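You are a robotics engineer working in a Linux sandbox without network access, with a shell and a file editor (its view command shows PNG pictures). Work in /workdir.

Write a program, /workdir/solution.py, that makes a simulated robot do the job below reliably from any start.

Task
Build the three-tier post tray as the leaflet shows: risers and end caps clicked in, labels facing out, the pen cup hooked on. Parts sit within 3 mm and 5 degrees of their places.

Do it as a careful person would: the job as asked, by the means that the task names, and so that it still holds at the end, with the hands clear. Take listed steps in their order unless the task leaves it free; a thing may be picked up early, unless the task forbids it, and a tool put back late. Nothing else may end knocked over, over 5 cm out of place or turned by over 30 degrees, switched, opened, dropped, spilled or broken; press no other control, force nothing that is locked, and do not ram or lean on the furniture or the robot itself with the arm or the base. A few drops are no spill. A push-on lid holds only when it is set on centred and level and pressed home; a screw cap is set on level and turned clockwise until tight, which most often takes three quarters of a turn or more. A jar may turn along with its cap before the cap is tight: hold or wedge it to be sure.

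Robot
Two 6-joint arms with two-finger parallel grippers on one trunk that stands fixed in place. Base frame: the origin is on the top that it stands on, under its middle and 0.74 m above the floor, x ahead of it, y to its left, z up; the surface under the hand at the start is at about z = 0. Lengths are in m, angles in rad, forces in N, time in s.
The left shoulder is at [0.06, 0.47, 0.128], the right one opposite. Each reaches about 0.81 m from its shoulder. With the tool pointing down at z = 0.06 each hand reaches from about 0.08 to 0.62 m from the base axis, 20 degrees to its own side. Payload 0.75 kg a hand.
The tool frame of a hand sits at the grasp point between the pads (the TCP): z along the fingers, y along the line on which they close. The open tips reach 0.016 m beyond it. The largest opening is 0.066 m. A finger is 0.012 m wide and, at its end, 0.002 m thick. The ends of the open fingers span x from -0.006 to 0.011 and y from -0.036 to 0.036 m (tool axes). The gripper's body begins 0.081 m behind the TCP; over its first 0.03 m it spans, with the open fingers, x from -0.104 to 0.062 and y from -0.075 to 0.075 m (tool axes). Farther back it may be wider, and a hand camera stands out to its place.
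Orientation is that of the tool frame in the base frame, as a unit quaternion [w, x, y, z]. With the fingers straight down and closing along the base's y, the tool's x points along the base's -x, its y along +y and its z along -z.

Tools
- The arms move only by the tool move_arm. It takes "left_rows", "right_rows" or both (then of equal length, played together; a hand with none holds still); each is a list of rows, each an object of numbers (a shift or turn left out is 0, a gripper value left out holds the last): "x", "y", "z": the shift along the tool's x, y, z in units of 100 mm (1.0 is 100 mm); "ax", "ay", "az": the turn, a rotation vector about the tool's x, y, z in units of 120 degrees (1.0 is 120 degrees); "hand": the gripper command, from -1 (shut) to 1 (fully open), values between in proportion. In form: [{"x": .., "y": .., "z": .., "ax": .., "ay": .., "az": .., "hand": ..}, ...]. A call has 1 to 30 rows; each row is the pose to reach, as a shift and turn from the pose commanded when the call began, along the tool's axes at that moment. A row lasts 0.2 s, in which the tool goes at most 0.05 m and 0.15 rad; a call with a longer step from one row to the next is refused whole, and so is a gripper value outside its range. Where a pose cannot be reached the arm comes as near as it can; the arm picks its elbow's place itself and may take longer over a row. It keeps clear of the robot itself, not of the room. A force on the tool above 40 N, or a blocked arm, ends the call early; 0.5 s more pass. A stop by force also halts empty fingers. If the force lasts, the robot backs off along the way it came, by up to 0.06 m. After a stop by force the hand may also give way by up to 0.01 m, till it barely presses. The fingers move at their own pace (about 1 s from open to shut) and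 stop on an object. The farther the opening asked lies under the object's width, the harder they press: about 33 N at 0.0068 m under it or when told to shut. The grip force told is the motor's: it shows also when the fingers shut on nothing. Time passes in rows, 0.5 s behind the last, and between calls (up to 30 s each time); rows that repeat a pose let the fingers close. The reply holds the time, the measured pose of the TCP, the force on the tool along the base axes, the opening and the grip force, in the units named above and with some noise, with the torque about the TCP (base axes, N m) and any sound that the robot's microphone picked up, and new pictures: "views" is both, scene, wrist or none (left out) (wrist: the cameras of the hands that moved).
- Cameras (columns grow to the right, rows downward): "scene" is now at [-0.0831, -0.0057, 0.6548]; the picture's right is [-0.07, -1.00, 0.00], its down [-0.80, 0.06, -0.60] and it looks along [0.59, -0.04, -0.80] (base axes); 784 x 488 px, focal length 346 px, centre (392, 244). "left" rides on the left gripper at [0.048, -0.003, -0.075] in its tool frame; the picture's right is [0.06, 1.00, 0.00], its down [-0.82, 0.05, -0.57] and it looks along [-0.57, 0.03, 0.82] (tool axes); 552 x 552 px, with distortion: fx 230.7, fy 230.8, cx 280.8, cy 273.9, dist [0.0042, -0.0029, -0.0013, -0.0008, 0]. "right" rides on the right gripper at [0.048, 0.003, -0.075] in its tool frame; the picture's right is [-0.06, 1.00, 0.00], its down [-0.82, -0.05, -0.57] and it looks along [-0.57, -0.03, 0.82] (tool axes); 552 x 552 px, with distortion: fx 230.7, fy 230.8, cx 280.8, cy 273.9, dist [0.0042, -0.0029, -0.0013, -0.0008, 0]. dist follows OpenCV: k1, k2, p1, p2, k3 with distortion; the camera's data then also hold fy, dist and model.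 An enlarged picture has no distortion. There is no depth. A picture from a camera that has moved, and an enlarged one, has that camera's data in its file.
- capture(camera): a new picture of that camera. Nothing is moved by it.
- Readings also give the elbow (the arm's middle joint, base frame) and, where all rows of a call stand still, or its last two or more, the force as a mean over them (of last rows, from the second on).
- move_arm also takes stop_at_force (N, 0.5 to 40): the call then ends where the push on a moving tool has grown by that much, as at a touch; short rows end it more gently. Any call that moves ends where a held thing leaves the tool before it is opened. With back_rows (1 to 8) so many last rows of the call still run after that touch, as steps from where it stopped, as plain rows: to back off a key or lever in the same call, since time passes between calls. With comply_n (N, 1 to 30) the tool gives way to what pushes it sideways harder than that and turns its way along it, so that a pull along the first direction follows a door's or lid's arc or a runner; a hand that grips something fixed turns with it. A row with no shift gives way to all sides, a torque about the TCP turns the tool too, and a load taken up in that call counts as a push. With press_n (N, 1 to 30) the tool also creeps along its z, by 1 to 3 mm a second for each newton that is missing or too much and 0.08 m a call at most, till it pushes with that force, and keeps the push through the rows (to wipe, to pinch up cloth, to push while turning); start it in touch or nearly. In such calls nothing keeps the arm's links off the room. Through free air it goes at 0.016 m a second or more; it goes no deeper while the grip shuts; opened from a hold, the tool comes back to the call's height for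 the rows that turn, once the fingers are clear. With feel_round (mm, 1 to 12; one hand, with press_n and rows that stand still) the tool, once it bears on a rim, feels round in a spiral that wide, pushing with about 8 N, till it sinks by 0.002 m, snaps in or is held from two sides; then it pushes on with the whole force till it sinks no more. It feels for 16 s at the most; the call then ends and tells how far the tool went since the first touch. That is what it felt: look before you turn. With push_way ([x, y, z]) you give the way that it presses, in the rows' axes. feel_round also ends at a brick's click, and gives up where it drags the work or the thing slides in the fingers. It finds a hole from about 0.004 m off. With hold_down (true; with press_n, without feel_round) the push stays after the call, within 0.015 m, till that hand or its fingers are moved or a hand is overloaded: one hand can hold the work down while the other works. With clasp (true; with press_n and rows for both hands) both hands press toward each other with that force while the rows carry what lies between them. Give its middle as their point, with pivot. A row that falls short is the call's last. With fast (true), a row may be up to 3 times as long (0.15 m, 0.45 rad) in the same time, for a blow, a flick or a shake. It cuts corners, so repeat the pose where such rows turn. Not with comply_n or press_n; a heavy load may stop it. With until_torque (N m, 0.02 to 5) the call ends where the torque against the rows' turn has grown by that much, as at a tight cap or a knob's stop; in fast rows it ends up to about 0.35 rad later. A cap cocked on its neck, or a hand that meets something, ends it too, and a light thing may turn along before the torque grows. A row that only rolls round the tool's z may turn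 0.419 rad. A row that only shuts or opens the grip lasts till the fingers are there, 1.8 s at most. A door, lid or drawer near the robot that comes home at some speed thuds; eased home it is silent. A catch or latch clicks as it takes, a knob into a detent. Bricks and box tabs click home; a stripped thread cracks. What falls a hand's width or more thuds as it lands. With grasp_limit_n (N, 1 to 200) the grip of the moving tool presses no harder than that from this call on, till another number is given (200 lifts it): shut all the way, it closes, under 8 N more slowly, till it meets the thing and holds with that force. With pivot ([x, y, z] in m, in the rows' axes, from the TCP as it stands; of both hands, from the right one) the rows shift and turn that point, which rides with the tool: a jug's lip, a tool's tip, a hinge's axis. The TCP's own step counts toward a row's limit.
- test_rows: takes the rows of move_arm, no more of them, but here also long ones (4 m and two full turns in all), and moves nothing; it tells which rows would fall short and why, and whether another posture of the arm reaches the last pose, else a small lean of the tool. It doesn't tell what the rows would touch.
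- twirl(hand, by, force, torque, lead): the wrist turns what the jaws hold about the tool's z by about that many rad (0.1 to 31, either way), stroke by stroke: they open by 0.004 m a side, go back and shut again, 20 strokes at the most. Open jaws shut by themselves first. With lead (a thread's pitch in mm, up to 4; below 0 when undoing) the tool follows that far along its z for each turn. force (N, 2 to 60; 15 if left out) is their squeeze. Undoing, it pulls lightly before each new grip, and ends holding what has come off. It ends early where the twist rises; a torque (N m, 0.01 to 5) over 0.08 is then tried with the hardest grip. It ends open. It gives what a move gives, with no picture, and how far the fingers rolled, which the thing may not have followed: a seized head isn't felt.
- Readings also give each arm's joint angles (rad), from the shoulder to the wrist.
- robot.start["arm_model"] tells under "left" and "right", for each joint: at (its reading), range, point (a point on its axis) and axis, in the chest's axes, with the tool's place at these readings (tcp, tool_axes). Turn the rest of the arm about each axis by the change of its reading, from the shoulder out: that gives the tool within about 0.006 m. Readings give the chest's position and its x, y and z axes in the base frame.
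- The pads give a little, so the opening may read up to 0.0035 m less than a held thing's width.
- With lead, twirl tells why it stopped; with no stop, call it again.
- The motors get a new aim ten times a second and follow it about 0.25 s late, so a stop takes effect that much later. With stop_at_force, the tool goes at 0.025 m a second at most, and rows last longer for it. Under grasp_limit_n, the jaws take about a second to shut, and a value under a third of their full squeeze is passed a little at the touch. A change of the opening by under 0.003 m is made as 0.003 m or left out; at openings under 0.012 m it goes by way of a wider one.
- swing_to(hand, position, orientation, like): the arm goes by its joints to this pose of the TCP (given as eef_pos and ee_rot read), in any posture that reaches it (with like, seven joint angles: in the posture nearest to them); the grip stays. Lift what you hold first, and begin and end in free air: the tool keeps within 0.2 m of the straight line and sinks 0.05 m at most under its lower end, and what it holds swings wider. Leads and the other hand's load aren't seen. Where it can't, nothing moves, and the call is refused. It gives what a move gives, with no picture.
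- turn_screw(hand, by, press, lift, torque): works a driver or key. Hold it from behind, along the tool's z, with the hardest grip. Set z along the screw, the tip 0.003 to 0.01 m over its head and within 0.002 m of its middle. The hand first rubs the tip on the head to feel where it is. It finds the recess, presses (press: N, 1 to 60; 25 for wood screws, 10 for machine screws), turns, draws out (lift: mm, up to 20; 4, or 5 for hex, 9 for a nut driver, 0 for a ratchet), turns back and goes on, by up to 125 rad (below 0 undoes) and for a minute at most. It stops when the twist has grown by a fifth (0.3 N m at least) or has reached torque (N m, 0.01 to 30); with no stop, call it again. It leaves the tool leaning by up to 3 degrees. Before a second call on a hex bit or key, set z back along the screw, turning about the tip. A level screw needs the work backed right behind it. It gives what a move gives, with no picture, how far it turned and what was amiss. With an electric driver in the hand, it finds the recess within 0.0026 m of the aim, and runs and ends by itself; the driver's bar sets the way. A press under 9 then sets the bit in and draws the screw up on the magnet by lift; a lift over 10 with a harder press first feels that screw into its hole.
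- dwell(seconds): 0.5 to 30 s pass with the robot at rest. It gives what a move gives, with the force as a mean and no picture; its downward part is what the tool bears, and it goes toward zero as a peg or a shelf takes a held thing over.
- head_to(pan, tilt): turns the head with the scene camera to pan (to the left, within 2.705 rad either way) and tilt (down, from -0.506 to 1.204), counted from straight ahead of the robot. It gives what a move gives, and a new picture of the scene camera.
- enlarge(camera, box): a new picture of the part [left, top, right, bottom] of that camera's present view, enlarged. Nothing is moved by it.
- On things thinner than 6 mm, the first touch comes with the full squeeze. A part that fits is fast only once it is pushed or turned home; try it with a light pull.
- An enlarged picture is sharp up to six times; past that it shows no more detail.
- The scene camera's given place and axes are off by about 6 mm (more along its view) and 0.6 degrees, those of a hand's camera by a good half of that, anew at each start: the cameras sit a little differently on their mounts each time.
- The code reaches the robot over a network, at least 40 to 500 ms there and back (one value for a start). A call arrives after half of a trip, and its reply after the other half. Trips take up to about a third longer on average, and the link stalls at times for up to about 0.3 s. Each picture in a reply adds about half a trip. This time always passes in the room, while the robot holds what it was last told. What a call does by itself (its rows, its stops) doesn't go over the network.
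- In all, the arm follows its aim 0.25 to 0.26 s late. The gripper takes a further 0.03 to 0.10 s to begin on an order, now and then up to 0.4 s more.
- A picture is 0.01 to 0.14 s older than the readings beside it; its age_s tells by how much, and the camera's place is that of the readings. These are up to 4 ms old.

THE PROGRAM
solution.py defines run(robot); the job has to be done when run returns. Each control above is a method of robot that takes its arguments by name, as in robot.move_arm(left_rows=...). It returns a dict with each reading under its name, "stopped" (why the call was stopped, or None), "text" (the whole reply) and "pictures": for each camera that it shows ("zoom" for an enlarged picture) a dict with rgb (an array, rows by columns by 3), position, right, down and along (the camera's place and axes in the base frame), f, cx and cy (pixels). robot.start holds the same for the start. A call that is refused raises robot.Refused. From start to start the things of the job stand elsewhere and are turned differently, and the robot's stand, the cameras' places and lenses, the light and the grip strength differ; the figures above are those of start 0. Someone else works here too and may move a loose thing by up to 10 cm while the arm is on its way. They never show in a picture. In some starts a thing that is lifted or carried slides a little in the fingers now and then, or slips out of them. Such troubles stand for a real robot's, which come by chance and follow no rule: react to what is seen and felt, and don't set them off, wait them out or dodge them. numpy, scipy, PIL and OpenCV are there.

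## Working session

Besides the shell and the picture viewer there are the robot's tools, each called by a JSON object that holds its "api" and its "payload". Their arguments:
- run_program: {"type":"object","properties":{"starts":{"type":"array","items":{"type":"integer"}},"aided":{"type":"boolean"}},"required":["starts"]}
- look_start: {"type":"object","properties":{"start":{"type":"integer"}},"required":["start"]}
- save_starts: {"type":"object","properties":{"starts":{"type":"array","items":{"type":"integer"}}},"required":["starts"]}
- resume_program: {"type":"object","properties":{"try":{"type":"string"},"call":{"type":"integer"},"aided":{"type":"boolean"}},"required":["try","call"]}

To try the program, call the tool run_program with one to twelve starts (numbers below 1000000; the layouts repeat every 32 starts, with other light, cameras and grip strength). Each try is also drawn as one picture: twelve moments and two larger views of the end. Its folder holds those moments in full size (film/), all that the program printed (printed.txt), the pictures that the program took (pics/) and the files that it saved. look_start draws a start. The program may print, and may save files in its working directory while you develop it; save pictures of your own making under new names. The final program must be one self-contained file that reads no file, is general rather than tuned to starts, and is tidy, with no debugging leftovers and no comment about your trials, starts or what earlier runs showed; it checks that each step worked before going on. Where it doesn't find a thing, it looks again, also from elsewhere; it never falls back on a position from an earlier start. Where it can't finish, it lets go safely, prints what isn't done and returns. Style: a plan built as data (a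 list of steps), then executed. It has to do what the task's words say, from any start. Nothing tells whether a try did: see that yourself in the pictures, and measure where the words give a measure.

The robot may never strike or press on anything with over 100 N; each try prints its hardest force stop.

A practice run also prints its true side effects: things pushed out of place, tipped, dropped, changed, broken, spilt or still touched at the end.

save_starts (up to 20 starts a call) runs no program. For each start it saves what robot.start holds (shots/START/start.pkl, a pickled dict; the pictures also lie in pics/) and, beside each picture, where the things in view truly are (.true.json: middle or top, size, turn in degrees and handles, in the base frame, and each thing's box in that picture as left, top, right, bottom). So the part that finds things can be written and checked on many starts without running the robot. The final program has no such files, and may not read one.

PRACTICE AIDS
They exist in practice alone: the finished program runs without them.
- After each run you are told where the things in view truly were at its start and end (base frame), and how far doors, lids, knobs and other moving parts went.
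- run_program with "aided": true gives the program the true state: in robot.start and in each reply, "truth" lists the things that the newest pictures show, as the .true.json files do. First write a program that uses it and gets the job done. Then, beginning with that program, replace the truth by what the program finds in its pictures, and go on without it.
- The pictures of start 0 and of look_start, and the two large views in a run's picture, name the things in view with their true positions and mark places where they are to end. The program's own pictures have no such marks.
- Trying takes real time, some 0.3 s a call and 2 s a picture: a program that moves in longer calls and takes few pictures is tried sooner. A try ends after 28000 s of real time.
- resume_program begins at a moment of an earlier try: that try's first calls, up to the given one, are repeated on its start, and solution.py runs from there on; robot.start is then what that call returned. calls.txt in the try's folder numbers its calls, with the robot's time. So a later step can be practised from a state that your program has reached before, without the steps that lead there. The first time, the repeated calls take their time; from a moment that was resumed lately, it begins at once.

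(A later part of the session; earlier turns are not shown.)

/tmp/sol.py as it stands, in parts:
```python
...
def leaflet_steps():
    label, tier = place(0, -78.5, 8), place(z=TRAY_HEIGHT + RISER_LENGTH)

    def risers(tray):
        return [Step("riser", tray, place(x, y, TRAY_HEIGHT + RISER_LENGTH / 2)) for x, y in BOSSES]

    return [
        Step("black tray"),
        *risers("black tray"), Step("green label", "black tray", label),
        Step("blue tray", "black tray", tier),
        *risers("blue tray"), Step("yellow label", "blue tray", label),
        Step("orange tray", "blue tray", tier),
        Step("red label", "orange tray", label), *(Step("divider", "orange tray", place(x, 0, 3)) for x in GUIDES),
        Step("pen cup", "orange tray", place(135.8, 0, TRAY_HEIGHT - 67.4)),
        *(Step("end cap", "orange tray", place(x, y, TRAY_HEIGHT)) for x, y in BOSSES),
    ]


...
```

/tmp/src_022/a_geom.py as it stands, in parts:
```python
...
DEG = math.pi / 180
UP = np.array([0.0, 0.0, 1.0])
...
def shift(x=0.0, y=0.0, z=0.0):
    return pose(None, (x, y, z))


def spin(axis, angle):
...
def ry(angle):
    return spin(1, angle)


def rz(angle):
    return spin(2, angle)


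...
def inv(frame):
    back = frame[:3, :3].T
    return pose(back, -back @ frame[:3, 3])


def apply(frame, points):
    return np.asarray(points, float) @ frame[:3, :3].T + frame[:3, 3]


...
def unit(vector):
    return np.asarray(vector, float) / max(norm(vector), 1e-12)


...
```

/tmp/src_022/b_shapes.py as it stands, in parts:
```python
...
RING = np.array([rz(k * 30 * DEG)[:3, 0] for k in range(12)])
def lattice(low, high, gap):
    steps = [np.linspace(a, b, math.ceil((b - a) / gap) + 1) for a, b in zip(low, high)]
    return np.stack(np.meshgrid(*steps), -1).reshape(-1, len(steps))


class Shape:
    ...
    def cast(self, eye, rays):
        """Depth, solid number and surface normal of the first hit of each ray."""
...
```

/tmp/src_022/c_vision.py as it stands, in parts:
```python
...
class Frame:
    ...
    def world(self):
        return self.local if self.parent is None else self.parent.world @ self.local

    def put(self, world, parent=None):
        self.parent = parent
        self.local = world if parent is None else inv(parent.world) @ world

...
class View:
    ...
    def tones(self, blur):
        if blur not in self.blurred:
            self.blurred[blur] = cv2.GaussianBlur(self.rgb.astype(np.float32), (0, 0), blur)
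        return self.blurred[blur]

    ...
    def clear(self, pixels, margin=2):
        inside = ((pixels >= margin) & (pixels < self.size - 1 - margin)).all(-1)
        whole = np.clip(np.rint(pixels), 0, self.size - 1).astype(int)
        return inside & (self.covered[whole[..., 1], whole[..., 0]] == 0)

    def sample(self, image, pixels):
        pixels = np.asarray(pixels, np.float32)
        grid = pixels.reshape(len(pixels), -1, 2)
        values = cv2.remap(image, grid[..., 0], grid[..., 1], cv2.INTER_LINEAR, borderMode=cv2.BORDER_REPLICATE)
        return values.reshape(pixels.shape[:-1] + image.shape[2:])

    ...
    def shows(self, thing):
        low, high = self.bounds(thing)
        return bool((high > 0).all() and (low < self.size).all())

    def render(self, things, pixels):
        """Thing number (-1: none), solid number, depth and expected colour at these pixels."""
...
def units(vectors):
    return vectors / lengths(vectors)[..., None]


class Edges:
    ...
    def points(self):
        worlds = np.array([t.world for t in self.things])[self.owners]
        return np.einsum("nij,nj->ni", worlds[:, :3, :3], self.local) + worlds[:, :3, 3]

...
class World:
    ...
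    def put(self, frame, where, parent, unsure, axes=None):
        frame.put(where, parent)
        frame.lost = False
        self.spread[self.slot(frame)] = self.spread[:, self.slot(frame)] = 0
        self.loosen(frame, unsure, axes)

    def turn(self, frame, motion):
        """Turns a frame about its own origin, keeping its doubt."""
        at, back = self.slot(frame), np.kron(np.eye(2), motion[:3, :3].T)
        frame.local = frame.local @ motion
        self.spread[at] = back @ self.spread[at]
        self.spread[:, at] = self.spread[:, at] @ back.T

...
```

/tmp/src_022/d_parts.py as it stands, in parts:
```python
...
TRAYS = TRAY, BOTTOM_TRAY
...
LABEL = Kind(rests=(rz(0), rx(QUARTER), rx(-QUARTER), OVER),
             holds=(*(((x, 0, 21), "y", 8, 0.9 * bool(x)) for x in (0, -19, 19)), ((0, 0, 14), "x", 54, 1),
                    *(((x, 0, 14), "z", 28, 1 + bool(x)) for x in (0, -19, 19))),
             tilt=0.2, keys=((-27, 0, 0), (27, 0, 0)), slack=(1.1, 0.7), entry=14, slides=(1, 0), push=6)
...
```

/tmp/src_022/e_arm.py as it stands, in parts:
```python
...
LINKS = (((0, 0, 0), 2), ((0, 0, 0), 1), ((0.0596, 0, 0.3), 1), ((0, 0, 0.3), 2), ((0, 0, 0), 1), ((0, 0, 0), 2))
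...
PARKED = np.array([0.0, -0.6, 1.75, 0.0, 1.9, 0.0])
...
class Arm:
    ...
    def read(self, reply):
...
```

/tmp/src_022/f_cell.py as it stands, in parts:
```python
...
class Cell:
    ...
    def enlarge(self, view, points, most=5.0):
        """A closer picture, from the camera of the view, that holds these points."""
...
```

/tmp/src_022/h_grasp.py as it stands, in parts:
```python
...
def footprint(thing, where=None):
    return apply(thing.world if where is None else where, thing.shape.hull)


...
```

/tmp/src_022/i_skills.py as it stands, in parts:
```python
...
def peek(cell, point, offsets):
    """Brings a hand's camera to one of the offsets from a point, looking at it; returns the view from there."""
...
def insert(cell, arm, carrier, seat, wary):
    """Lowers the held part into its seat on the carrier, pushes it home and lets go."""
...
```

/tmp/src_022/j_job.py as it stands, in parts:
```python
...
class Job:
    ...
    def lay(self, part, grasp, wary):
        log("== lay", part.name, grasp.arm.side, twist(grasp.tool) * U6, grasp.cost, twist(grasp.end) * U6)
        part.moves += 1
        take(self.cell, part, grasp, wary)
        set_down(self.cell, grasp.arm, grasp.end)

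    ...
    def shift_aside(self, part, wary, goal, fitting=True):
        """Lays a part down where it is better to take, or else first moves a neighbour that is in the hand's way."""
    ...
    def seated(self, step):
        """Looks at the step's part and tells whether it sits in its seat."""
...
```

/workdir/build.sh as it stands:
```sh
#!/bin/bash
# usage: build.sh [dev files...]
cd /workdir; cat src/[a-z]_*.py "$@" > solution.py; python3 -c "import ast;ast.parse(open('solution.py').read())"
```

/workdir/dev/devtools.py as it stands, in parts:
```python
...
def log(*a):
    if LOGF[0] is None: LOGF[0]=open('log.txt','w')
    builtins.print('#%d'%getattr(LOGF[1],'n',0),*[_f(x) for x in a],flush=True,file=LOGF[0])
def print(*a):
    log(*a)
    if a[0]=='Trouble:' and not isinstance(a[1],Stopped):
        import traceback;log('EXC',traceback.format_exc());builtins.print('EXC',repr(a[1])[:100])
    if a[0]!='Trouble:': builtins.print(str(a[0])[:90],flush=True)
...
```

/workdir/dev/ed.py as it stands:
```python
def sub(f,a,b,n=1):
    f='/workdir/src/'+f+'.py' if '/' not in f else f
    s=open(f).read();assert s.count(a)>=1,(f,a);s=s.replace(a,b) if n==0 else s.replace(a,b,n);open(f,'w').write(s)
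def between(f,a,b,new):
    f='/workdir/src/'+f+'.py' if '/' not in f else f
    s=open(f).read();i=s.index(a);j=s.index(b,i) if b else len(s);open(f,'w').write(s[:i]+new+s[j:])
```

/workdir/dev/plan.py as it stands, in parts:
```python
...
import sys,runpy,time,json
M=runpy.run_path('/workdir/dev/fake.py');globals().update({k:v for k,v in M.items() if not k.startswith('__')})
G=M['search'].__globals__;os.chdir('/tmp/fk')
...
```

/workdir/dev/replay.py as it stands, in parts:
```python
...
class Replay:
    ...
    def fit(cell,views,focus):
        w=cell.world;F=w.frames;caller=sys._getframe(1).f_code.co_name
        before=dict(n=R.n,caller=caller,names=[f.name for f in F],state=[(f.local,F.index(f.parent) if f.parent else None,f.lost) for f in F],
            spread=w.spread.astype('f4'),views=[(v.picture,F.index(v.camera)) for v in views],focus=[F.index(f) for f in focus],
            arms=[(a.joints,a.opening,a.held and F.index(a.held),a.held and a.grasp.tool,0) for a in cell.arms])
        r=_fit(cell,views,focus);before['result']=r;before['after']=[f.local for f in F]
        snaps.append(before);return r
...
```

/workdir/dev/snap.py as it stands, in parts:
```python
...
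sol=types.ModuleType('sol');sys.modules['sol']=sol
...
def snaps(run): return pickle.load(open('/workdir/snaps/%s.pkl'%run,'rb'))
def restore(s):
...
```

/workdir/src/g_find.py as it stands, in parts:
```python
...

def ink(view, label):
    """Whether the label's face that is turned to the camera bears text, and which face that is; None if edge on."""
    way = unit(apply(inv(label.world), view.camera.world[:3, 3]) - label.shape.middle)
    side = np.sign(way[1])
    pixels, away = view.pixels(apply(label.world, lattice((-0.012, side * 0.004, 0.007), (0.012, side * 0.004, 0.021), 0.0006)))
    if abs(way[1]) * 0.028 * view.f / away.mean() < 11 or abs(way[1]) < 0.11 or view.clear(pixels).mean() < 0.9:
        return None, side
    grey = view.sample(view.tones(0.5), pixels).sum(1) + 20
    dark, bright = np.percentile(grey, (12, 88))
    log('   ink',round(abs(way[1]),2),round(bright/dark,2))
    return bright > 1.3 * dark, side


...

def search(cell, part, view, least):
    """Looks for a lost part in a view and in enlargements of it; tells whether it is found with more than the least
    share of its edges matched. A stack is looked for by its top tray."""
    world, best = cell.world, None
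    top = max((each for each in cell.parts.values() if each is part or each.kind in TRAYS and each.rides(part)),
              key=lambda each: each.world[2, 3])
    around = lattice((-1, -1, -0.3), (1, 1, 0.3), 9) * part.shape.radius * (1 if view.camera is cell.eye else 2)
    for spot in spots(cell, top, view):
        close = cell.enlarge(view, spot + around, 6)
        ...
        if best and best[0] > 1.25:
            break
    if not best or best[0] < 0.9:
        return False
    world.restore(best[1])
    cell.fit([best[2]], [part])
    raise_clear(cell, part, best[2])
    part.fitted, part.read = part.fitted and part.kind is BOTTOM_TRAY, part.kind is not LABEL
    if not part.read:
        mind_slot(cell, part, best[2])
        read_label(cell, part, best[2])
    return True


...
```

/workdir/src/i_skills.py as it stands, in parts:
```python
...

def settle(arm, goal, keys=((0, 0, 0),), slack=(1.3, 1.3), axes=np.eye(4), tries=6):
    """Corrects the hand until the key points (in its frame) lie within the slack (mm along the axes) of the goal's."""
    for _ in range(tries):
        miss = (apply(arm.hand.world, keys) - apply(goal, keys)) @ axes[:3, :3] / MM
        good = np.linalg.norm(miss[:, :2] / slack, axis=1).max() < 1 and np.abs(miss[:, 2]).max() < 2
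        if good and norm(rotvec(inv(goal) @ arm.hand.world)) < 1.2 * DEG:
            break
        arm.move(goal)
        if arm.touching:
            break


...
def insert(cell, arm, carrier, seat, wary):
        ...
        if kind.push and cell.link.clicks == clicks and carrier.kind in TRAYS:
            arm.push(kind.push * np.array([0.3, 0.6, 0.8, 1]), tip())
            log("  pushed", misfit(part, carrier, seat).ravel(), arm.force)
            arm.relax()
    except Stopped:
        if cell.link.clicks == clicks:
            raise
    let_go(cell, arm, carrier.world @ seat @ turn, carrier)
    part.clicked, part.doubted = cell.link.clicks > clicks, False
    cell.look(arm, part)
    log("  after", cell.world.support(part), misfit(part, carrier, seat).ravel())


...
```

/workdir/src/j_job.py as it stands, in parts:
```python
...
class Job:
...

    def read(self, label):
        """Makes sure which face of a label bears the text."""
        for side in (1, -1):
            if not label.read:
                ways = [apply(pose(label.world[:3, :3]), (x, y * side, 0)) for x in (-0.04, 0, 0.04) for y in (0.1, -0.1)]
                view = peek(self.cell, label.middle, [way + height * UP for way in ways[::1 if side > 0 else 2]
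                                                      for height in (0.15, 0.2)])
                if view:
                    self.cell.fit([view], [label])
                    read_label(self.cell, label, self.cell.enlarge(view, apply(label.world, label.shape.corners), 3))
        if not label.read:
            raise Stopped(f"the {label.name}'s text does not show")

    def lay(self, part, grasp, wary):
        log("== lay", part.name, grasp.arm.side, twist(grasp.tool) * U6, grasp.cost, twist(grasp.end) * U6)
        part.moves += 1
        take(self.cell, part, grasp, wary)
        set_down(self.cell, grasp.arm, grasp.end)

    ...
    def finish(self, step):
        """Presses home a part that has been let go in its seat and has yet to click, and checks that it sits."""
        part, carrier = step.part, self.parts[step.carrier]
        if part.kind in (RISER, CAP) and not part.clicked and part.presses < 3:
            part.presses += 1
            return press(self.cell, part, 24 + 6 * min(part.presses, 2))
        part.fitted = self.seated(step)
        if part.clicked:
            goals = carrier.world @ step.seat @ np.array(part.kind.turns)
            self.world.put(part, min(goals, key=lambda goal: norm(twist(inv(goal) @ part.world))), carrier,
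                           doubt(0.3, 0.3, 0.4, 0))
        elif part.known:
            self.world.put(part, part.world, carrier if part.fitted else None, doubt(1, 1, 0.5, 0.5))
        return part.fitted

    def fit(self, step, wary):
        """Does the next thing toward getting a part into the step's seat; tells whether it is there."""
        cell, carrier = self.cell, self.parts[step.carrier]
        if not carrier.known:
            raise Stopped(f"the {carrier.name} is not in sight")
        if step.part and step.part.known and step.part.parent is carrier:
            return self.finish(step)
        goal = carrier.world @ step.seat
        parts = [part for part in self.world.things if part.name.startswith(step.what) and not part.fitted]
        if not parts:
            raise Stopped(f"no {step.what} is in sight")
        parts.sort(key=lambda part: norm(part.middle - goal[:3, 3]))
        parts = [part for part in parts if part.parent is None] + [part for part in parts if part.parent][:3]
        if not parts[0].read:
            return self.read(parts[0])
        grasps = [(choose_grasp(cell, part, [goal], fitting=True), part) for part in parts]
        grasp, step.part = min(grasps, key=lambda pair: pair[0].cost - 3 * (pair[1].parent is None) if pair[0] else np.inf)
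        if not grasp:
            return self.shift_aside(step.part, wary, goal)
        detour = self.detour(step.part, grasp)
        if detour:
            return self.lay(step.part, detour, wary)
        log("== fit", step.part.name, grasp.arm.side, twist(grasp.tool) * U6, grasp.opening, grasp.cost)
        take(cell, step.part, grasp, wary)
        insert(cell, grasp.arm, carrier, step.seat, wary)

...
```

```bash
cd /workdir && cat src/c_vision.py
```

```text
# ---------------------------------------------------------------- fitting shapes to pictures

class Frame:
    """A pose that rides on a parent frame (None: the table). With a shape, it is a thing that shows.

    With a gloss of 1, either side of its inner edges may be the brighter one; with 2, either side of its outline too.
    """

    def __init__(self, name, local, parent=None, shape=None, gloss=0):
        self.name, self.local, self.parent, self.shape, self.gloss = name, local, parent, shape, gloss
        self.lost = False

    @property
    def known(self):
        return not self.lost and (self.parent is None or self.parent.known)

    @property
    def world(self):
        return self.local if self.parent is None else self.parent.world @ self.local

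    def put(self, world, parent=None):
        self.parent = parent
        self.local = world if parent is None else inv(parent.world) @ world

    def rides(self, other):
        return self is other or (self.parent is not None and self.parent.rides(other))


class View:
    """An undistorted picture, the frame of its camera, and the pixels that the robot itself covers."""

    def __init__(self, picture, camera):
        self.camera, self.rgb = camera, np.ascontiguousarray(picture["rgb"])
        self.f = float(picture["f"])
        self.centre = np.array([picture["cx"] - 0.5, picture["cy"] - 0.5])
        self.size = np.array(self.rgb.shape[1::-1])
        if picture.get("dist") is not None:
            lens = np.array([[self.f, 0, self.centre[0]], [0, picture["fy"], self.centre[1]], [0, 0, 1]])
            plain = np.array([[self.f, 0, self.centre[0]], [0, self.f, self.centre[1]], [0, 0, 1]])
            maps = cv2.initUndistortRectifyMap(lens, np.array(picture["dist"], float), None, plain,
                                               tuple(self.size), cv2.CV_32FC1)
            self.rgb = cv2.remap(self.rgb, *maps, cv2.INTER_CUBIC, borderMode=cv2.BORDER_REPLICATE)
        self.covered = np.zeros(self.rgb.shape[:2], np.uint8)
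        self.blurred = {}

    def tones(self, blur):
        if blur not in self.blurred:
            self.blurred[blur] = cv2.GaussianBlur(self.rgb.astype(np.float32), (0, 0), blur)
        return self.blurred[blur]

    def pixels(self, points):
        local = apply(inv(self.camera.world), points)
        depth = local[..., 2:]
        return local[..., :2] / np.maximum(depth, 1e-4) * self.f + self.centre, depth[..., 0]

    def rays(self, pixels):
        flat = (np.asarray(pixels, float) - self.centre) / self.f
        return np.concatenate([flat, np.ones_like(flat[..., :1])], -1) @ self.camera.world[:3, :3].T

    def on_level(self, pixels, height):
        eye, rays = self.camera.world[:3, 3], self.rays(pixels)
        return eye + rays * ((height - eye[2]) / rays[..., 2:])

    def clear(self, pixels, margin=2):
        inside = ((pixels >= margin) & (pixels < self.size - 1 - margin)).all(-1)
        whole = np.clip(np.rint(pixels), 0, self.size - 1).astype(int)
        return inside & (self.covered[whole[..., 1], whole[..., 0]] == 0)

    def sample(self, image, pixels):
        pixels = np.asarray(pixels, np.float32)
        grid = pixels.reshape(len(pixels), -1, 2)
        values = cv2.remap(image, grid[..., 0], grid[..., 1], cv2.INTER_LINEAR, borderMode=cv2.BORDER_REPLICATE)
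        return values.reshape(pixels.shape[:-1] + image.shape[2:])

    def bounds(self, thing):
        pixels, depth = self.pixels(apply(thing.world, thing.shape.corners))
        if depth.max() < 0.01:
            return np.full(2, -2.0), np.full(2, -1.0)
        if depth.min() < 0.01:
            return np.zeros(2), self.size * 1.0
        return pixels.min(0), pixels.max(0)

    def shows(self, thing):
        low, high = self.bounds(thing)
        return bool((high > 0).all() and (low < self.size).all())

    def render(self, things, pixels):
        """Thing number (-1: none), solid number, depth and expected colour at these pixels."""
        eye, rays = self.camera.world[:3, 3], self.rays(pixels)
        count = len(pixels)
        which, solid, depth = np.full(count, -1), np.zeros(count, int), np.full(count, np.inf)
        colour = np.tile(np.array(TABLE_RGB, float), (count, 1))
        for number, thing in enumerate(things):
            low, high = self.bounds(thing)
            at = np.nonzero(((pixels >= low) & (pixels <= high)).all(1))[0]
            if len(at):
                world = thing.world
                origin, ways = apply(inv(world), eye), rays[at] @ world[:3, :3]
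                hit, owner, normal = thing.shape.cast(origin, ways)
                nearer = hit < depth[at]
                at, ways, hit, owner, normal = (each[nearer] for each in (at, ways, hit, owner, normal))
                which[at], solid[at], depth[at] = number, owner, hit
                colour[at] = thing.shape.shade(owner, origin + ways * hit[:, None], normal, units(ways), world[2, :3])
        return which, solid, depth, colour


def tone(rgb):
    return np.sqrt(np.maximum(rgb, 0) + 8)


def lengths(vectors):
    return np.linalg.norm(vectors, axis=-1) + 1e-9


def units(vectors):
    return vectors / lengths(vectors)[..., None]


class Edges:
    """The edges that some things should show in a view, each with the colour steps found across it."""

    STEPS = 15

    def __init__(self, view, things, wanted, scale):
        self.view, self.things, self.scale = view, [t for t in things if view.shows(t)], scale
        self.count = 0
        camera = view.camera.world
        eye = camera[:3, 3]
        found = []
        for number, thing in enumerate(self.things):
            if thing in wanted:
                world = thing.world
                points, tangents, solids = thing.shape.edges(apply(inv(world), eye), (3.5 + 1.2 * scale) / view.f)
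                found.append((points, apply(world, points), tangents @ world[:3, :3].T, solids,
                              np.full(len(points), number)))
        if not found:
            return
        local, points, tangents, solids, owners = (np.concatenate(part) for part in zip(*found))
        pixels, depth = view.pixels(points)
        along = view.pixels(points + tangents * 1e-4)[0] - pixels
        along /= np.linalg.norm(along, axis=1)[:, None] + 1e-12
        across = along[:, ::-1] * (1, -1)
        probe = 0.2 + 0.7 * scale
        keep = np.nonzero((depth > 0.02) & view.clear(pixels + across * 2 * probe) &
                          view.clear(pixels - across * 2 * probe))[0]
        if not len(keep):
            return
        offsets = np.array([-0.1, 0.1, -probe, probe])[:, None, None]
        which, solid, hit, colour = view.render(self.things, (pixels[keep] + offsets * across[keep]).reshape(-1, 2))
        which, solid, hit = which.reshape(4, -1), solid.reshape(4, -1), hit.reshape(4, -1)
        colour = tone(colour).reshape(4, -1, 3)
        step = colour[3] - colour[2]
        contrast = np.linalg.norm(step, axis=1)
        shiny = np.array([t.gloss for t in self.things] + [0])[which[2:]].sum(0) > 1
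        mine = which == owners[keep]
        seen = (hit[:2] > depth[keep] * (1 - 2 / view.f) - 0.3 * MM).all(0)
        seen &= (mine[:2] & (solid[:2] == solids[keep])).any(0) & mine[2:].any(0)
        seen &= (((colour[1] - colour[0]) * step).sum(1) > 0.6 * contrast) & (contrast > 0.9)
        seen &= (mine[2:] | (hit[2:] > depth[keep] - 4 * MM)).all(0)
        keep = keep[seen]
        self.count = len(keep)
        if not self.count:
            return
        self.local, self.owners, self.solids = local[keep], owners[keep], solids[keep]
        self.pixels, self.across = pixels[keep], across[keep]
        self.outline = (which[0] != which[1])[seen]
        self.spots = np.arange(-self.STEPS, self.STEPS + 1) * scale * 0.4
        image = view.tones(round(0.3 + 0.45 * scale, 2))
        strip = self.pixels[:, None] + self.spots[:, None] * self.across[:, None]
        values = sum(view.sample(image, strip + k * (1 + 0.4 * scale) * along[keep][:, None]) for k in (-1, 0, 1)) / 3
        tones, tint = tone(values), (units(colour[3]) - units(colour[2]))[seen]
        middle = values[:, self.STEPS - 5:self.STEPS + 6].mean(1, keepdims=True)
        slopes = 2 * np.gradient(values ** 2 / (2 * middle.clip(1)), axis=1) / tone(middle)
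        by_light = np.einsum("nsc,nc->ns", units(slopes), units(step[seen])).clip(0, 1) ** 3
        by_hue = np.einsum("nsc,nc->ns", np.gradient(units(tones), axis=1), units(tint))
        by_hue = (by_hue * lengths(tones) / (0.25 * lengths(np.gradient(tones, axis=1)))).clip(0, 1) ** 2
        tinted = np.clip((lengths(tint)[:, None] - 0.06) / 0.08, 0, 1)
        black = colour[2:, seen].max(2).min(0)[:, None] < tone(66)
        agreement = np.maximum(tinted * by_hue + (1 - tinted) * by_light, black * by_light)
        answer = lengths(slopes) * np.where(shiny[seen, None], 0.6, agreement)
        left, middle, right = answer[:, :-2], answer[:, 1:-1], answer[:, 2:]
        peak = (middle > left) & (middle >= right) & view.clear(strip[:, 1:-1], 0)
        peak[:, [0, -1]] = False
        expected = np.where(shiny, 2.0, np.minimum(contrast, 6))[seen, None]
        self.strength = np.where(peak, np.clip((middle - 0.25) / (0.4 * expected), 0, 1), 0)
        self.places = self.spots[1:-1] + 0.2 * scale * (left - right) / np.minimum(left - 2 * middle + right, -1e-9) * peak
        self.trust = np.clip(expected[:, 0] / 5, 0.25, 1) * np.where(self.outline, 1, 0.6)

    def points(self):
        worlds = np.array([t.world for t in self.things])[self.owners]
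        return np.einsum("nij,nj->ni", worlds[:, :3, :3], self.local) + worlds[:, :3, 3]

    def match(self, spread):
        """How far each edge lies from the steps near it, and how well it is matched (0 to 1)."""
        points = self.points()
        pixels, depth = self.view.pixels(points)
        gaps = self.places - ((pixels - self.pixels) * self.across).sum(1)[:, None]
        weights = self.strength * np.exp(-0.5 * (gaps / spread) ** 2)
        total = weights.sum(1)
        return points, pixels, depth, (weights * gaps).sum(1) / (total + 1e-9), weights.max(1)

    def equations(self, spread):
        """For each thing, the normal equations of its small motion against the camera, in the table's axes."""
        points, pixels, depth, gap, quality = self.match(spread)
        slant = -((pixels - self.view.centre) * self.across).sum(1) / self.view.f
        push = np.column_stack([self.across, slant]) @ self.view.camera.world[:3, :3].T * (self.view.f / depth[:, None])
        rows = np.hstack([push, np.cross(points, push)])
        weight = self.trust * quality / (quality + 0.15) * np.minimum(self.strength.max(1) * 2, 1) / self.scale ** 2
        for number in np.unique(self.owners):
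            mine = self.owners == number
            weighted = rows[mine].T * weight[mine]
            matrix = weighted @ rows[mine]
            soften = np.linalg.inv(np.eye(6) + matrix * doubt(0.12, 0.12, 0, 0) ** 2)
            yield self.things[number], soften @ matrix, soften @ weighted @ gap[mine]

    def support(self, thing):
        """Weighted number of a thing's edge points that should show, and of those that do."""
        if not self.count or thing not in self.things:
            return 0.0, 0.0
        mine = self.owners == self.things.index(thing)
        quality = self.match(1.0 * self.scale)[4]
        return float(self.trust[mine].sum()), float((self.trust * quality)[mine].sum())


class World:
    """All frames, with the joint covariance of their small errors along and about their own axes."""

    def __init__(self):
        self.frames, self.spread, self.edges = [], np.zeros((0, 0)), []

    @property
    def things(self):
        return [frame for frame in self.frames if frame.shape and frame.known]

    def add(self, frame, unsure, axes=None):
        self.frames.append(frame)
        self.spread = np.pad(self.spread, (0, 6))
        self.loosen(frame, unsure, axes)
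        return frame

    def slot(self, frame):
        first = 6 * self.frames.index(frame)
        return slice(first, first + 6)

    def loosen(self, frame, unsure, axes=None):
        """Adds doubt, given in the axes of a pose or else in those of the table."""
        turn = np.kron(np.eye(2), frame.world[:3, :3].T @ (np.eye(3) if axes is None else axes[:3, :3]))
        at = self.slot(frame)
        self.spread[at, at] += turn * unsure ** 2 @ turn.T

    def put(self, frame, where, parent, unsure, axes=None):
        frame.put(where, parent)
        frame.lost = False
        self.spread[self.slot(frame)] = self.spread[:, self.slot(frame)] = 0
        self.loosen(frame, unsure, axes)

    def turn(self, frame, motion):
        """Turns a frame about its own origin, keeping its doubt."""
        at, back = self.slot(frame), np.kron(np.eye(2), motion[:3, :3].T)
        frame.local = frame.local @ motion
        self.spread[at] = back @ self.spread[at]
        self.spread[:, at] = self.spread[:, at] @ back.T

    def saved(self):
        return [(frame.local, frame.parent, frame.lost) for frame in self.frames], self.spread.copy()

    def restore(self, saved):
        for frame, state in zip(self.frames, saved[0]):
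            frame.local, frame.parent, frame.lost = state
        self.spread = saved[1].copy()

    def lever(self, frame):
        """How the errors of all frames move this one."""
        rows = np.zeros((6, len(self.spread)))
        while frame is not None:
            world, part = frame.world, rows[:, self.slot(frame)]
            part[:3, :3] = part[3:, 3:] = world[:3, :3]
            part[:3, 3:] = np.cross(world[:3, 3], world[:3, :3].T).T
            frame = frame.parent
        return rows

    def unsure(self, thing, other):
        """Largest standard deviation of a corner of the thing as seen from the other frame."""
        lever = self.lever(thing) - self.lever(other)
        spread = lever @ self.spread @ lever.T
        rows = np.array([np.hstack([np.eye(3), np.cross(corner, np.eye(3))])
                         for corner in apply(thing.world, thing.shape.corners)])
        return math.sqrt(max(np.einsum("kij,jl,kil->ki", rows, spread, rows).max(), 0))

    def fit(self, views, wanted, coarsest, scenery=None):
        """Moves the frames until the edges of the wanted things lie on the colour steps in the views."""
        starts, size = [frame.local for frame in self.frames], len(self.spread)
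        drift, spread, scenery = np.zeros(size), self.spread, scenery or self.things
        for scale in np.geomspace(max(coarsest, 1), 1, 2 + round(math.log(max(coarsest, 1), 2))):
            self.edges = [edges for edges in (Edges(view, scenery, wanted, scale) for view in views) if edges.count]
            if not self.edges:
                break
            levers = {frame: self.lever(frame) for frame in [*wanted, *(view.camera for view in views)]}
            for width in (2.5, 1.7, 1.2, 0.9, 0.8):
                parts = [(levers[thing] - levers[edges.view.camera], matrix, pull)
                         for edges in self.edges for thing, matrix, pull in edges.equations(width * scale)]
                lever = np.vstack([part[0] for part in parts])
                matrix, pull = block_diag(*(part[1] for part in parts)), np.concatenate([part[2] for part in parts])
                cross = self.spread @ lever.T
                gain = np.linalg.solve(np.eye(len(pull)) + lever @ cross @ matrix, cross.T).T
                drift = gain @ (pull + matrix @ (lever @ drift))
                for frame, start, part in zip(self.frames, starts, drift.reshape(-1, 6)):
                    frame.local = start @ untwist(part) if part.any() else start
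            spread = self.spread - gain @ matrix @ cross.T
        self.spread = (spread + spread.T) / 2

    def support(self, *things):
        """After a fit: how many edge points of these things should show, and the share of them that does."""
        due, met = np.sum([(0, 0)] + [edges.support(thing) for edges in self.edges for thing in things], axis=0)
        return float(due), float(met / max(due, 1e-9))


def doubt(level, height, tilt, turn):
    """Standard deviations in mm and degrees as a six-vector."""
    return np.array([level * MM, level * MM, height * MM, tilt * DEG, tilt * DEG, turn * DEG])


def camera_pose(picture):
    axes = np.column_stack([picture["right"], picture["down"], picture["along"]])
    u, _, v = np.linalg.svd(axes)
    return pose(u @ v, picture["position"])
```

```bash
cd /workdir && grep -n "RING" src/a_geom.py src/b_shapes.py; sed -n '/def cast/,/def shade/p' src/b_shapes.py; cat dev/devtools.py | head -80
```

```text
src/b_shapes.py:9:RING = np.array([rz(k * 30 * DEG)[:3, 0] for k in range(12)])
src/b_shapes.py:52:            rings = [RING * radius + (x, y, z) for z, radius in np.linspace((z0, r0), (z1, r1), 2 + int((z1 - z0) / 0.012))]
    def cast(self, eye, rays):
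        """Depth, solid number and surface normal of the first hit of each ray."""
        rays = np.where(np.abs(rays) < 1e-9, 1e-9, rays)
        count = len(rays)
        rows = np.arange(count)
        depth, owner, normal = np.full(count, np.inf), np.zeros(count, int), np.zeros((count, 3))
        if len(self.low):
            a, b = (self.low - eye) / rays[:, None], (self.high - eye) / rays[:, None]
            enter, leave = np.minimum(a, b), np.maximum(a, b)
            hit = np.maximum(np.maximum(enter[..., 0], enter[..., 1]), enter[..., 2])
            out = np.minimum(np.minimum(leave[..., 0], leave[..., 1]), leave[..., 2])
            hit[(hit > out) | (hit < 0)] = np.inf
            owner = hit.argmin(1)
            depth = hit[rows, owner]
            axis = enter[rows, owner].argmax(1)
            normal[rows, axis] = -np.sign(rays[rows, axis])
        if len(self.cones):
            x, y, z0, z1, r0, r1 = self.cones[:, :6].T
            dx, dy, dz = rays.T[:, :, None]
            ox, oy, slope = eye[0] - x, eye[1] - y, (r1 - r0) / (z1 - z0)
            radius = r0 + slope * (eye[2] - z0)
            a = dx * dx + dy * dy - (slope * dz) ** 2 + 1e-15
            b = ox * dx + oy * dy - radius * slope * dz
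            root = b * b - a * (ox * ox + oy * oy - radius * radius)
            wall = (-b - np.sqrt(np.maximum(root, 0))) / a
            height = eye[2] + wall * dz
            wall[(root < 0) | (height < z0) | (height > z1) | (wall < 0)] = np.inf
            lid = (np.where(dz < 0, z1, z0) - eye[2]) / dz
            lid[((ox + lid * dx) ** 2 + (oy + lid * dy) ** 2 > np.where(dz < 0, r1, r0) ** 2) | (lid < 0)] = np.inf
            best = np.minimum(wall, lid).argmin(1)
            wall, lid = wall[rows, best], lid[rows, best]
            at = np.nonzero(np.minimum(wall, lid) < depth)[0]
            best, flat = best[at], (lid < wall)[at]
            depth[at], owner[at] = np.minimum(wall, lid)[at], len(self.low) + best
            outward = eye[:2] + depth[at, None] * rays[at, :2] - self.cones[best, :2]
            outward /= np.linalg.norm(outward, axis=1)[:, None] + 1e-12
            faces = np.column_stack([outward, 0 * best])
            faces[flat] = -np.sign(rays[at[flat], 2:]) * UP
            normal[at] = faces
        return depth, owner, normal


# ---------------------------------------------------------------- DEV
import pickle,time,os
from PIL import Image
np.set_printoptions(precision=2,suppress=True,linewidth=220)
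U6=np.repeat([1e3,1/DEG],3)
class Rec:
    def __init__(s,r): s.r=r;s.start=r.start;s.Refused=r.Refused;s.log=[];s.n=0;s.t=0
    def __getattr__(s,name):
        def f(**kw):
            rep=getattr(s.r,name)(**kw);s.n+=1;s.t=rep.get('t',s.t)
            d={k:v for k,v in rep.items() if k not in('pictures','arm_model')}
            d['pictures']={c:{k:v for k,v in p.items() if k!='rgb'} for c,p in (rep.get('pictures') or {}).items()}
            s.log.append((name,kw,d))
            x=[l for l in rep['text'].split('\n') if not l.startswith(('left_','right_','chest','head pan','t:','left joints','right joints','stops so far'))]
            if x and name in('move_arm','swing_to','dwell'): log('   t=%.0f'%s.t,' | '.join(x)[:300])
            return rep
        return f
    def save(s): pickle.dump(s.log,open('log.pkl','wb'))
NOV=[0]
def overlay(view,world,tag='',up=1):
    E=Edges(view,world.things,world.things,1)
    im=cv2.resize(view.rgb,None,fx=up,fy=up,interpolation=cv2.INTER_CUBIC)
    im=(255*(im/255.)**0.7).astype('u1')
    cov=cv2.resize(view.covered,None,fx=up,fy=up,interpolation=cv2.INTER_NEAREST)
    im[cv2.morphologyEx(cov,cv2.MORPH_GRADIENT,np.ones((2,2),'u1'))>0]=(200,0,200)
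    if E.count:
        for p,k in zip(E.pixels,E.match(1)[4]):
            cv2.circle(im,tuple(np.rint(((p+.5)*up-.5)*16).astype(int)),14,(0,255,0) if k>0.3 else (255,0,0),-1,cv2.LINE_AA,4)
    cv2.putText(im,tag,(4,14),0,.5,(255,255,0),1,cv2.LINE_AA)
    return im
_fit=Cell.fit
def fit_dbg(self,views,focus):
    r=_fit(self,views,focus)
    n=getattr(self.link.robot,'n',0)
    for k,v in enumerate(views):
        Image.fromarray(overlay(v,self.world,'%d %s'%(n,' '.join('%s %d/%.2f'%(f.name,*x) for f,x in zip(focus,r))))).save('ov%04d_%d.jpg'%(n,k),quality=88)
    return r
Cell.fit=fit_dbg
import builtins
def _f(x):
    if isinstance(x,float): return round(float(x),4)
    if isinstance(x,(list,tuple)): return [_f(k) if not isinstance(k,float) else round(float(k),2) for k in x]
    if isinstance(x,np.ndarray) and x.dtype.kind=='f': return '['+' '.join('%.1f'%k for k in x.ravel())+']'
    return x
LOGF=[None,None]
def log(*a):
    if LOGF[0] is None: LOGF[0]=open('log.txt','w')
    builtins.print('#%d'%getattr(LOGF[1],'n',0),*[_f(x) for x in a],flush=True,file=LOGF[0])
def print(*a):
    log(*a)
    if a[0]=='Trouble:' and not isinstance(a[1],Stopped):
        import traceback;log('EXC',traceback.format_exc());builtins.print('EXC',repr(a[1])[:100])
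    if a[0]!='Trouble:': builtins.print(str(a[0])[:90],flush=True)
_run=run
def run(robot):
    pickle.dump({k:v for k,v in robot.start.items()},open('start.pkl','wb'))
    robot=LOGF[1]=Rec(robot)
    try: (globals().get('main') or _run)(robot)
    finally: robot.save()
```

```bash
cd /workdir && cat > /tmp/e.py <<'EOF'
import sys; sys.path.insert(0,'/workdir/dev')
from ed import *
between('g_find','def ink(view, label):','def search(cell',
'''def sighted(cell, part, view, points):
    """The brightness of some points on a part, and whether the view shows them."""
    pixels, things = view.pixels(apply(part.world, points))[0], cell.world.things
    shown = view.render(things, pixels.reshape(-1, 2))[0].reshape(points.shape[:-1]) == things.index(part)
    return view.sample(view.tones(0.5), pixels).sum(-1) + 20, shown & view.clear(pixels)


def sight_line(part, view):
    """The direction from a part to the camera, in the part's axes, and the size of a pixel there."""
    return unit(apply(inv(part.world), view.camera.world[:3, 3]) - part.shape.middle), view.pixels(part.middle)[1] / view.f


def read_label(cell, label, view):
    """Turns the label's frame so that the text is at -y, if the view shows clearly whether a face bears text."""
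    (_, facing, _), pixel = sight_line(label, view)
    y = math.copysign(0.004, facing)
    grey, shown = sighted(cell, label, view, np.linspace(*(lattice((-0.012, y, z), (0.012, y, z), 0.0006)
                                                           for z in (0.007, 0.021)), 24))
    if abs(facing) > max(0.2, 11 * pixel / 0.028) and shown.mean() > 0.9:
        ink = np.percentile((ndimage.grey_closing(grey, 11) / grey)[shown], 88)
        log("   ink", label.name, facing, ink, np.divide(*np.percentile(grey, (88, 12))))
        label.read = not 1.2 < ink < 1.35
        if label.read and (ink > 1.3) == (facing > 0):
            cell.world.turn(label, rz(math.pi))


def mind_slot(cell, label, view):
    """Turns the label's frame over if the view shows the slot in what should be its top, or none in its underside."""
    (_, _, above), pixel = sight_line(label, view)
    z = label.shape.most[2] * (above > 0)
    grey, shown = sighted(cell, label, view, np.linspace(*(lattice((-0.02, y, z), (0.02, y, z), 0.001)
                                                           for y in (-0.0031, 0.0031)), 13))
    if abs(above) > max(0.3, 11 * pixel / 0.008) and shown.all(0).mean() > 0.6:
        across = np.median(grey[:, shown.all(0)], axis=1)
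        streak = across.max() / across.min()
        log("   slot", label.name, above, streak)
        if streak > 1.5 if above > 0 else streak < 1.15:
            label.local = label.local @ shift(z=label.shape.most[2])
            cell.world.turn(label, ry(math.pi))


''')
sub('i_skills','def settle(arm, goal','''def read(cell, label):
    """Looks at a label with a hand's camera, from up to three places, until it shows which face bears the text."""
    offsets = np.vstack([RING * away + height * UP for away, height in ((0.09, 0.15), (0.16, 0.16), (0.13, 0.25), (0.24, 0.26))])
    hits = [thing.shape.cast(apply(inv(thing.world), label.middle + 0.002 * UP), offsets @ thing.world[:3, :3])[0]
            for thing in cell.world.things if thing is not label]
    offsets = offsets[(np.min(hits, axis=0) > 1) & (np.abs(units(offsets) @ label.world[:3, 1]) > 0.33)]
    for count in (len(offsets), 6, 4):
        view = len(offsets) and not label.read and peek(cell, label.middle, cell.chance.permutation(offsets)[:count])
        if view:
            cell.fit([view], [label])
            close = cell.enlarge(view, footprint(label), 3)
            (_, share), = cell.fit([close], [label])
            log("  read", share)
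            if share > 0.25:
                read_label(cell, label, close)


def settle(arm, goal''')
between('j_job','    def read(self, label):','    def lay(self','')
sub('j_job','''        if not parts[0].read:
            return self.read(parts[0])
''','''        if not parts[0].read:
            read(cell, parts[0])
            if not parts[0].read:
                self.shift_aside(parts[0], wary, goal)
            return False
''')
sub('j_job','''        part.fitted = self.seated(step)
''','''        if not part.read:
            read(self.cell, part)
            part.read = True
        part.fitted = self.seated(step)
''')
sub('i_skills','''    part.clicked, part.doubted = cell.link.clicks > clicks, False
''','''    part.clicked, part.doubted, part.read = cell.link.clicks > clicks, False, kind is not LABEL
''')
EOF
python3 /tmp/e.py; ./build.sh dev/devtools.py; ls snaps; (for r in runs/022_* runs/021_*; do [ -f snaps/$(basename $r).pkl ] || echo $r; done) | xargs -P2 -I{} python3 dev/replay.py {} 32 2>&1 | tail -3
```

```text
019_start14.pkl
019_start33.pkl
019_start35.pkl
019_start44.pkl
020_start13.pkl
020_start16.pkl
020_start18.pkl
020_start19.pkl
020_start22.pkl
020_start24.pkl
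020_start44.pkl
020_start9.pkl
021_start11.pkl
021_start13.pkl
021_start15.pkl
021_start27.pkl
021_start29.pkl
021_start8.pkl
cup.pkl
runs/022_start63 32 25 17 s
runs/021_start19 32 25 15 s
runs/021_start44 32 26 17 s
```

```bash
cd /workdir && cat > dev/t40.py <<'EOF'
from snap import *
R=[]
for f in sorted(glob.glob('/workdir/snaps/0*.pkl')):
    run=os.path.basename(f)[:-4]
    for s in snaps(run):
        if s['caller'] not in('search','confirm','watch','pinpoint'): continue
        if s['caller']!='pinpoint' and not any('label' in s['names'][k] for k in s['focus']): continue
        if s['caller']=='pinpoint' and s['n']%3: continue
        c,views,focus=restore(s)
        for fr,l in zip(c.world.frames,s['after']): fr.local=l
        for p in c.world.things:
            if p.kind is LABEL and not isinstance(p.parent,Frame) or p.kind is LABEL and isinstance(p.parent,Part):
                for v in views:
                    L=[];sol.log=lambda *a:L.append(a);l=p.local
                    if v.shows(p): read_label(c,p,v)
                    p.local=l
                    for a in L: R.append((run,s['n'],s['caller'],a[1],a[2],a[3],a[4]))
pickle.dump(R,open('/tmp/ink.pkl','wb'))
print(len(R))
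print(' '.join('%.2f'%x for x in sorted(r[5] for r in R)))
for r in R:
    if 1.12<r[5]<1.5 or (r[2]!='search' and (r[5]>1.3)!=(r[4]<0)): print(*r[:4],'%.2f %.2f %.2f'%r[4:])
EOF
cd dev && time python3 t40.py
```

```text
121
1.01 1.01 1.02 1.02 1.02 1.03 1.03 1.03 1.03 1.03 1.03 1.03 1.04 1.04 1.04 1.05 1.05 1.05 1.05 1.05 1.05 1.05 1.05 1.05 1.05 1.05 1.05 1.05 1.05 1.05 1.05 1.05 1.05 1.06 1.06 1.06 1.06 1.06 1.06 1.06 1.06 1.06 1.06 1.06 1.06 1.07 1.07 1.07 1.07 1.08 1.08 1.09 1.11 1.11 1.51 1.62 1.63 1.69 1.70 1.71 1.75 1.78 1.79 1.81 1.81 1.82 1.82 1.93 1.94 1.95 1.97 1.97 1.98 2.01 2.04 2.05 2.05 2.11 2.11 2.13 2.19 2.21 2.22 2.24 2.26 2.26 2.26 2.26 2.27 2.27 2.27 2.28 2.28 2.29 2.31 2.32 2.36 2.40 2.40 2.42 2.43 2.43 2.44 2.45 2.46 2.48 2.49 2.50 2.55 2.68 2.69 2.70 2.76 2.78 2.78 2.87 2.89 2.93 3.09 3.10 3.12
021_start15 528 confirm red label -0.89 1.01 1.03
021_start15 528 confirm red label -0.89 1.01 1.03
real	0m7.077s
user	0m6.355s
sys	0m0.842s
```

```bash
cd /workdir && cat > dev/t41.py <<'EOF'
from snap import *
class Got(Exception): pass
def tr(arm,j,o=None): raise Got(arm.side[0])
def can(c,p):
    p.read=False;c.travel=tr
    try: read(c,p)
    except Got as g: return str(g)
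    return '-'
for run in('022_start52','022_start57','022_start55'):
    c,views,focus=restore(snaps(run)[-1])
    for a in c.arms:
        for link,(_,axis),ch in zip(a.links,LINKS,PARKED-a.joints): link.local=link.local@spin(axis,ch)
        a.joints=PARKED
    t=time.time();print(run,[can(c,c.parts[k+' label']) for k in('green','yellow','red')],time.time()-t)
p=c.parts['green label']
for k in c.parts.values():
    if k.kind in TRAYS or k.name in('stand','rack'): k.lost=True
for x in(.12,.17,.22,.3,.4,.5,.6):
    row=[]
    for y in(-.45,-.38,-.32,-.25,-.1,0,.1,.3):
        r=''
        for yaw in(0,45,90,135):
            p.put(shift(x,y,0)@rz(yaw*DEG));r+=can(c,p)
        row.append(r)
    print(x,*row)
EOF
cd dev && time python3 t41.py
```

```text
022_start52 ['r', 'r', 'r'] 0.1328263282775879
022_start57 ['r', 'r', 'r'] 0.18419694900512695
022_start55 ['r', 'r', 'r'] 0.12340402603149414
0.12 r-rr rrrr rrr- rrrr rrrr llll llll rrll
0.17 rrrr rrrr rrrr rrrr rrrr llll llll llll
0.22 rrrr rrrr rrrr rrrr rrrr lllr llll llll
0.3 rrrr rrrr rrrr rrrr rrrr lllr llll llll
0.4 rrrr rrrr rrrr rrrr rrrr lllr llll llll
0.5 rrrr rrrr rrrr rrrr rrrr lllr llll llll
0.6 rrrr rrrr rrrr rrrr rrrr rlrr llll llll
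real	0m8.855s
user	0m8.986s
sys	0m0.072s
```

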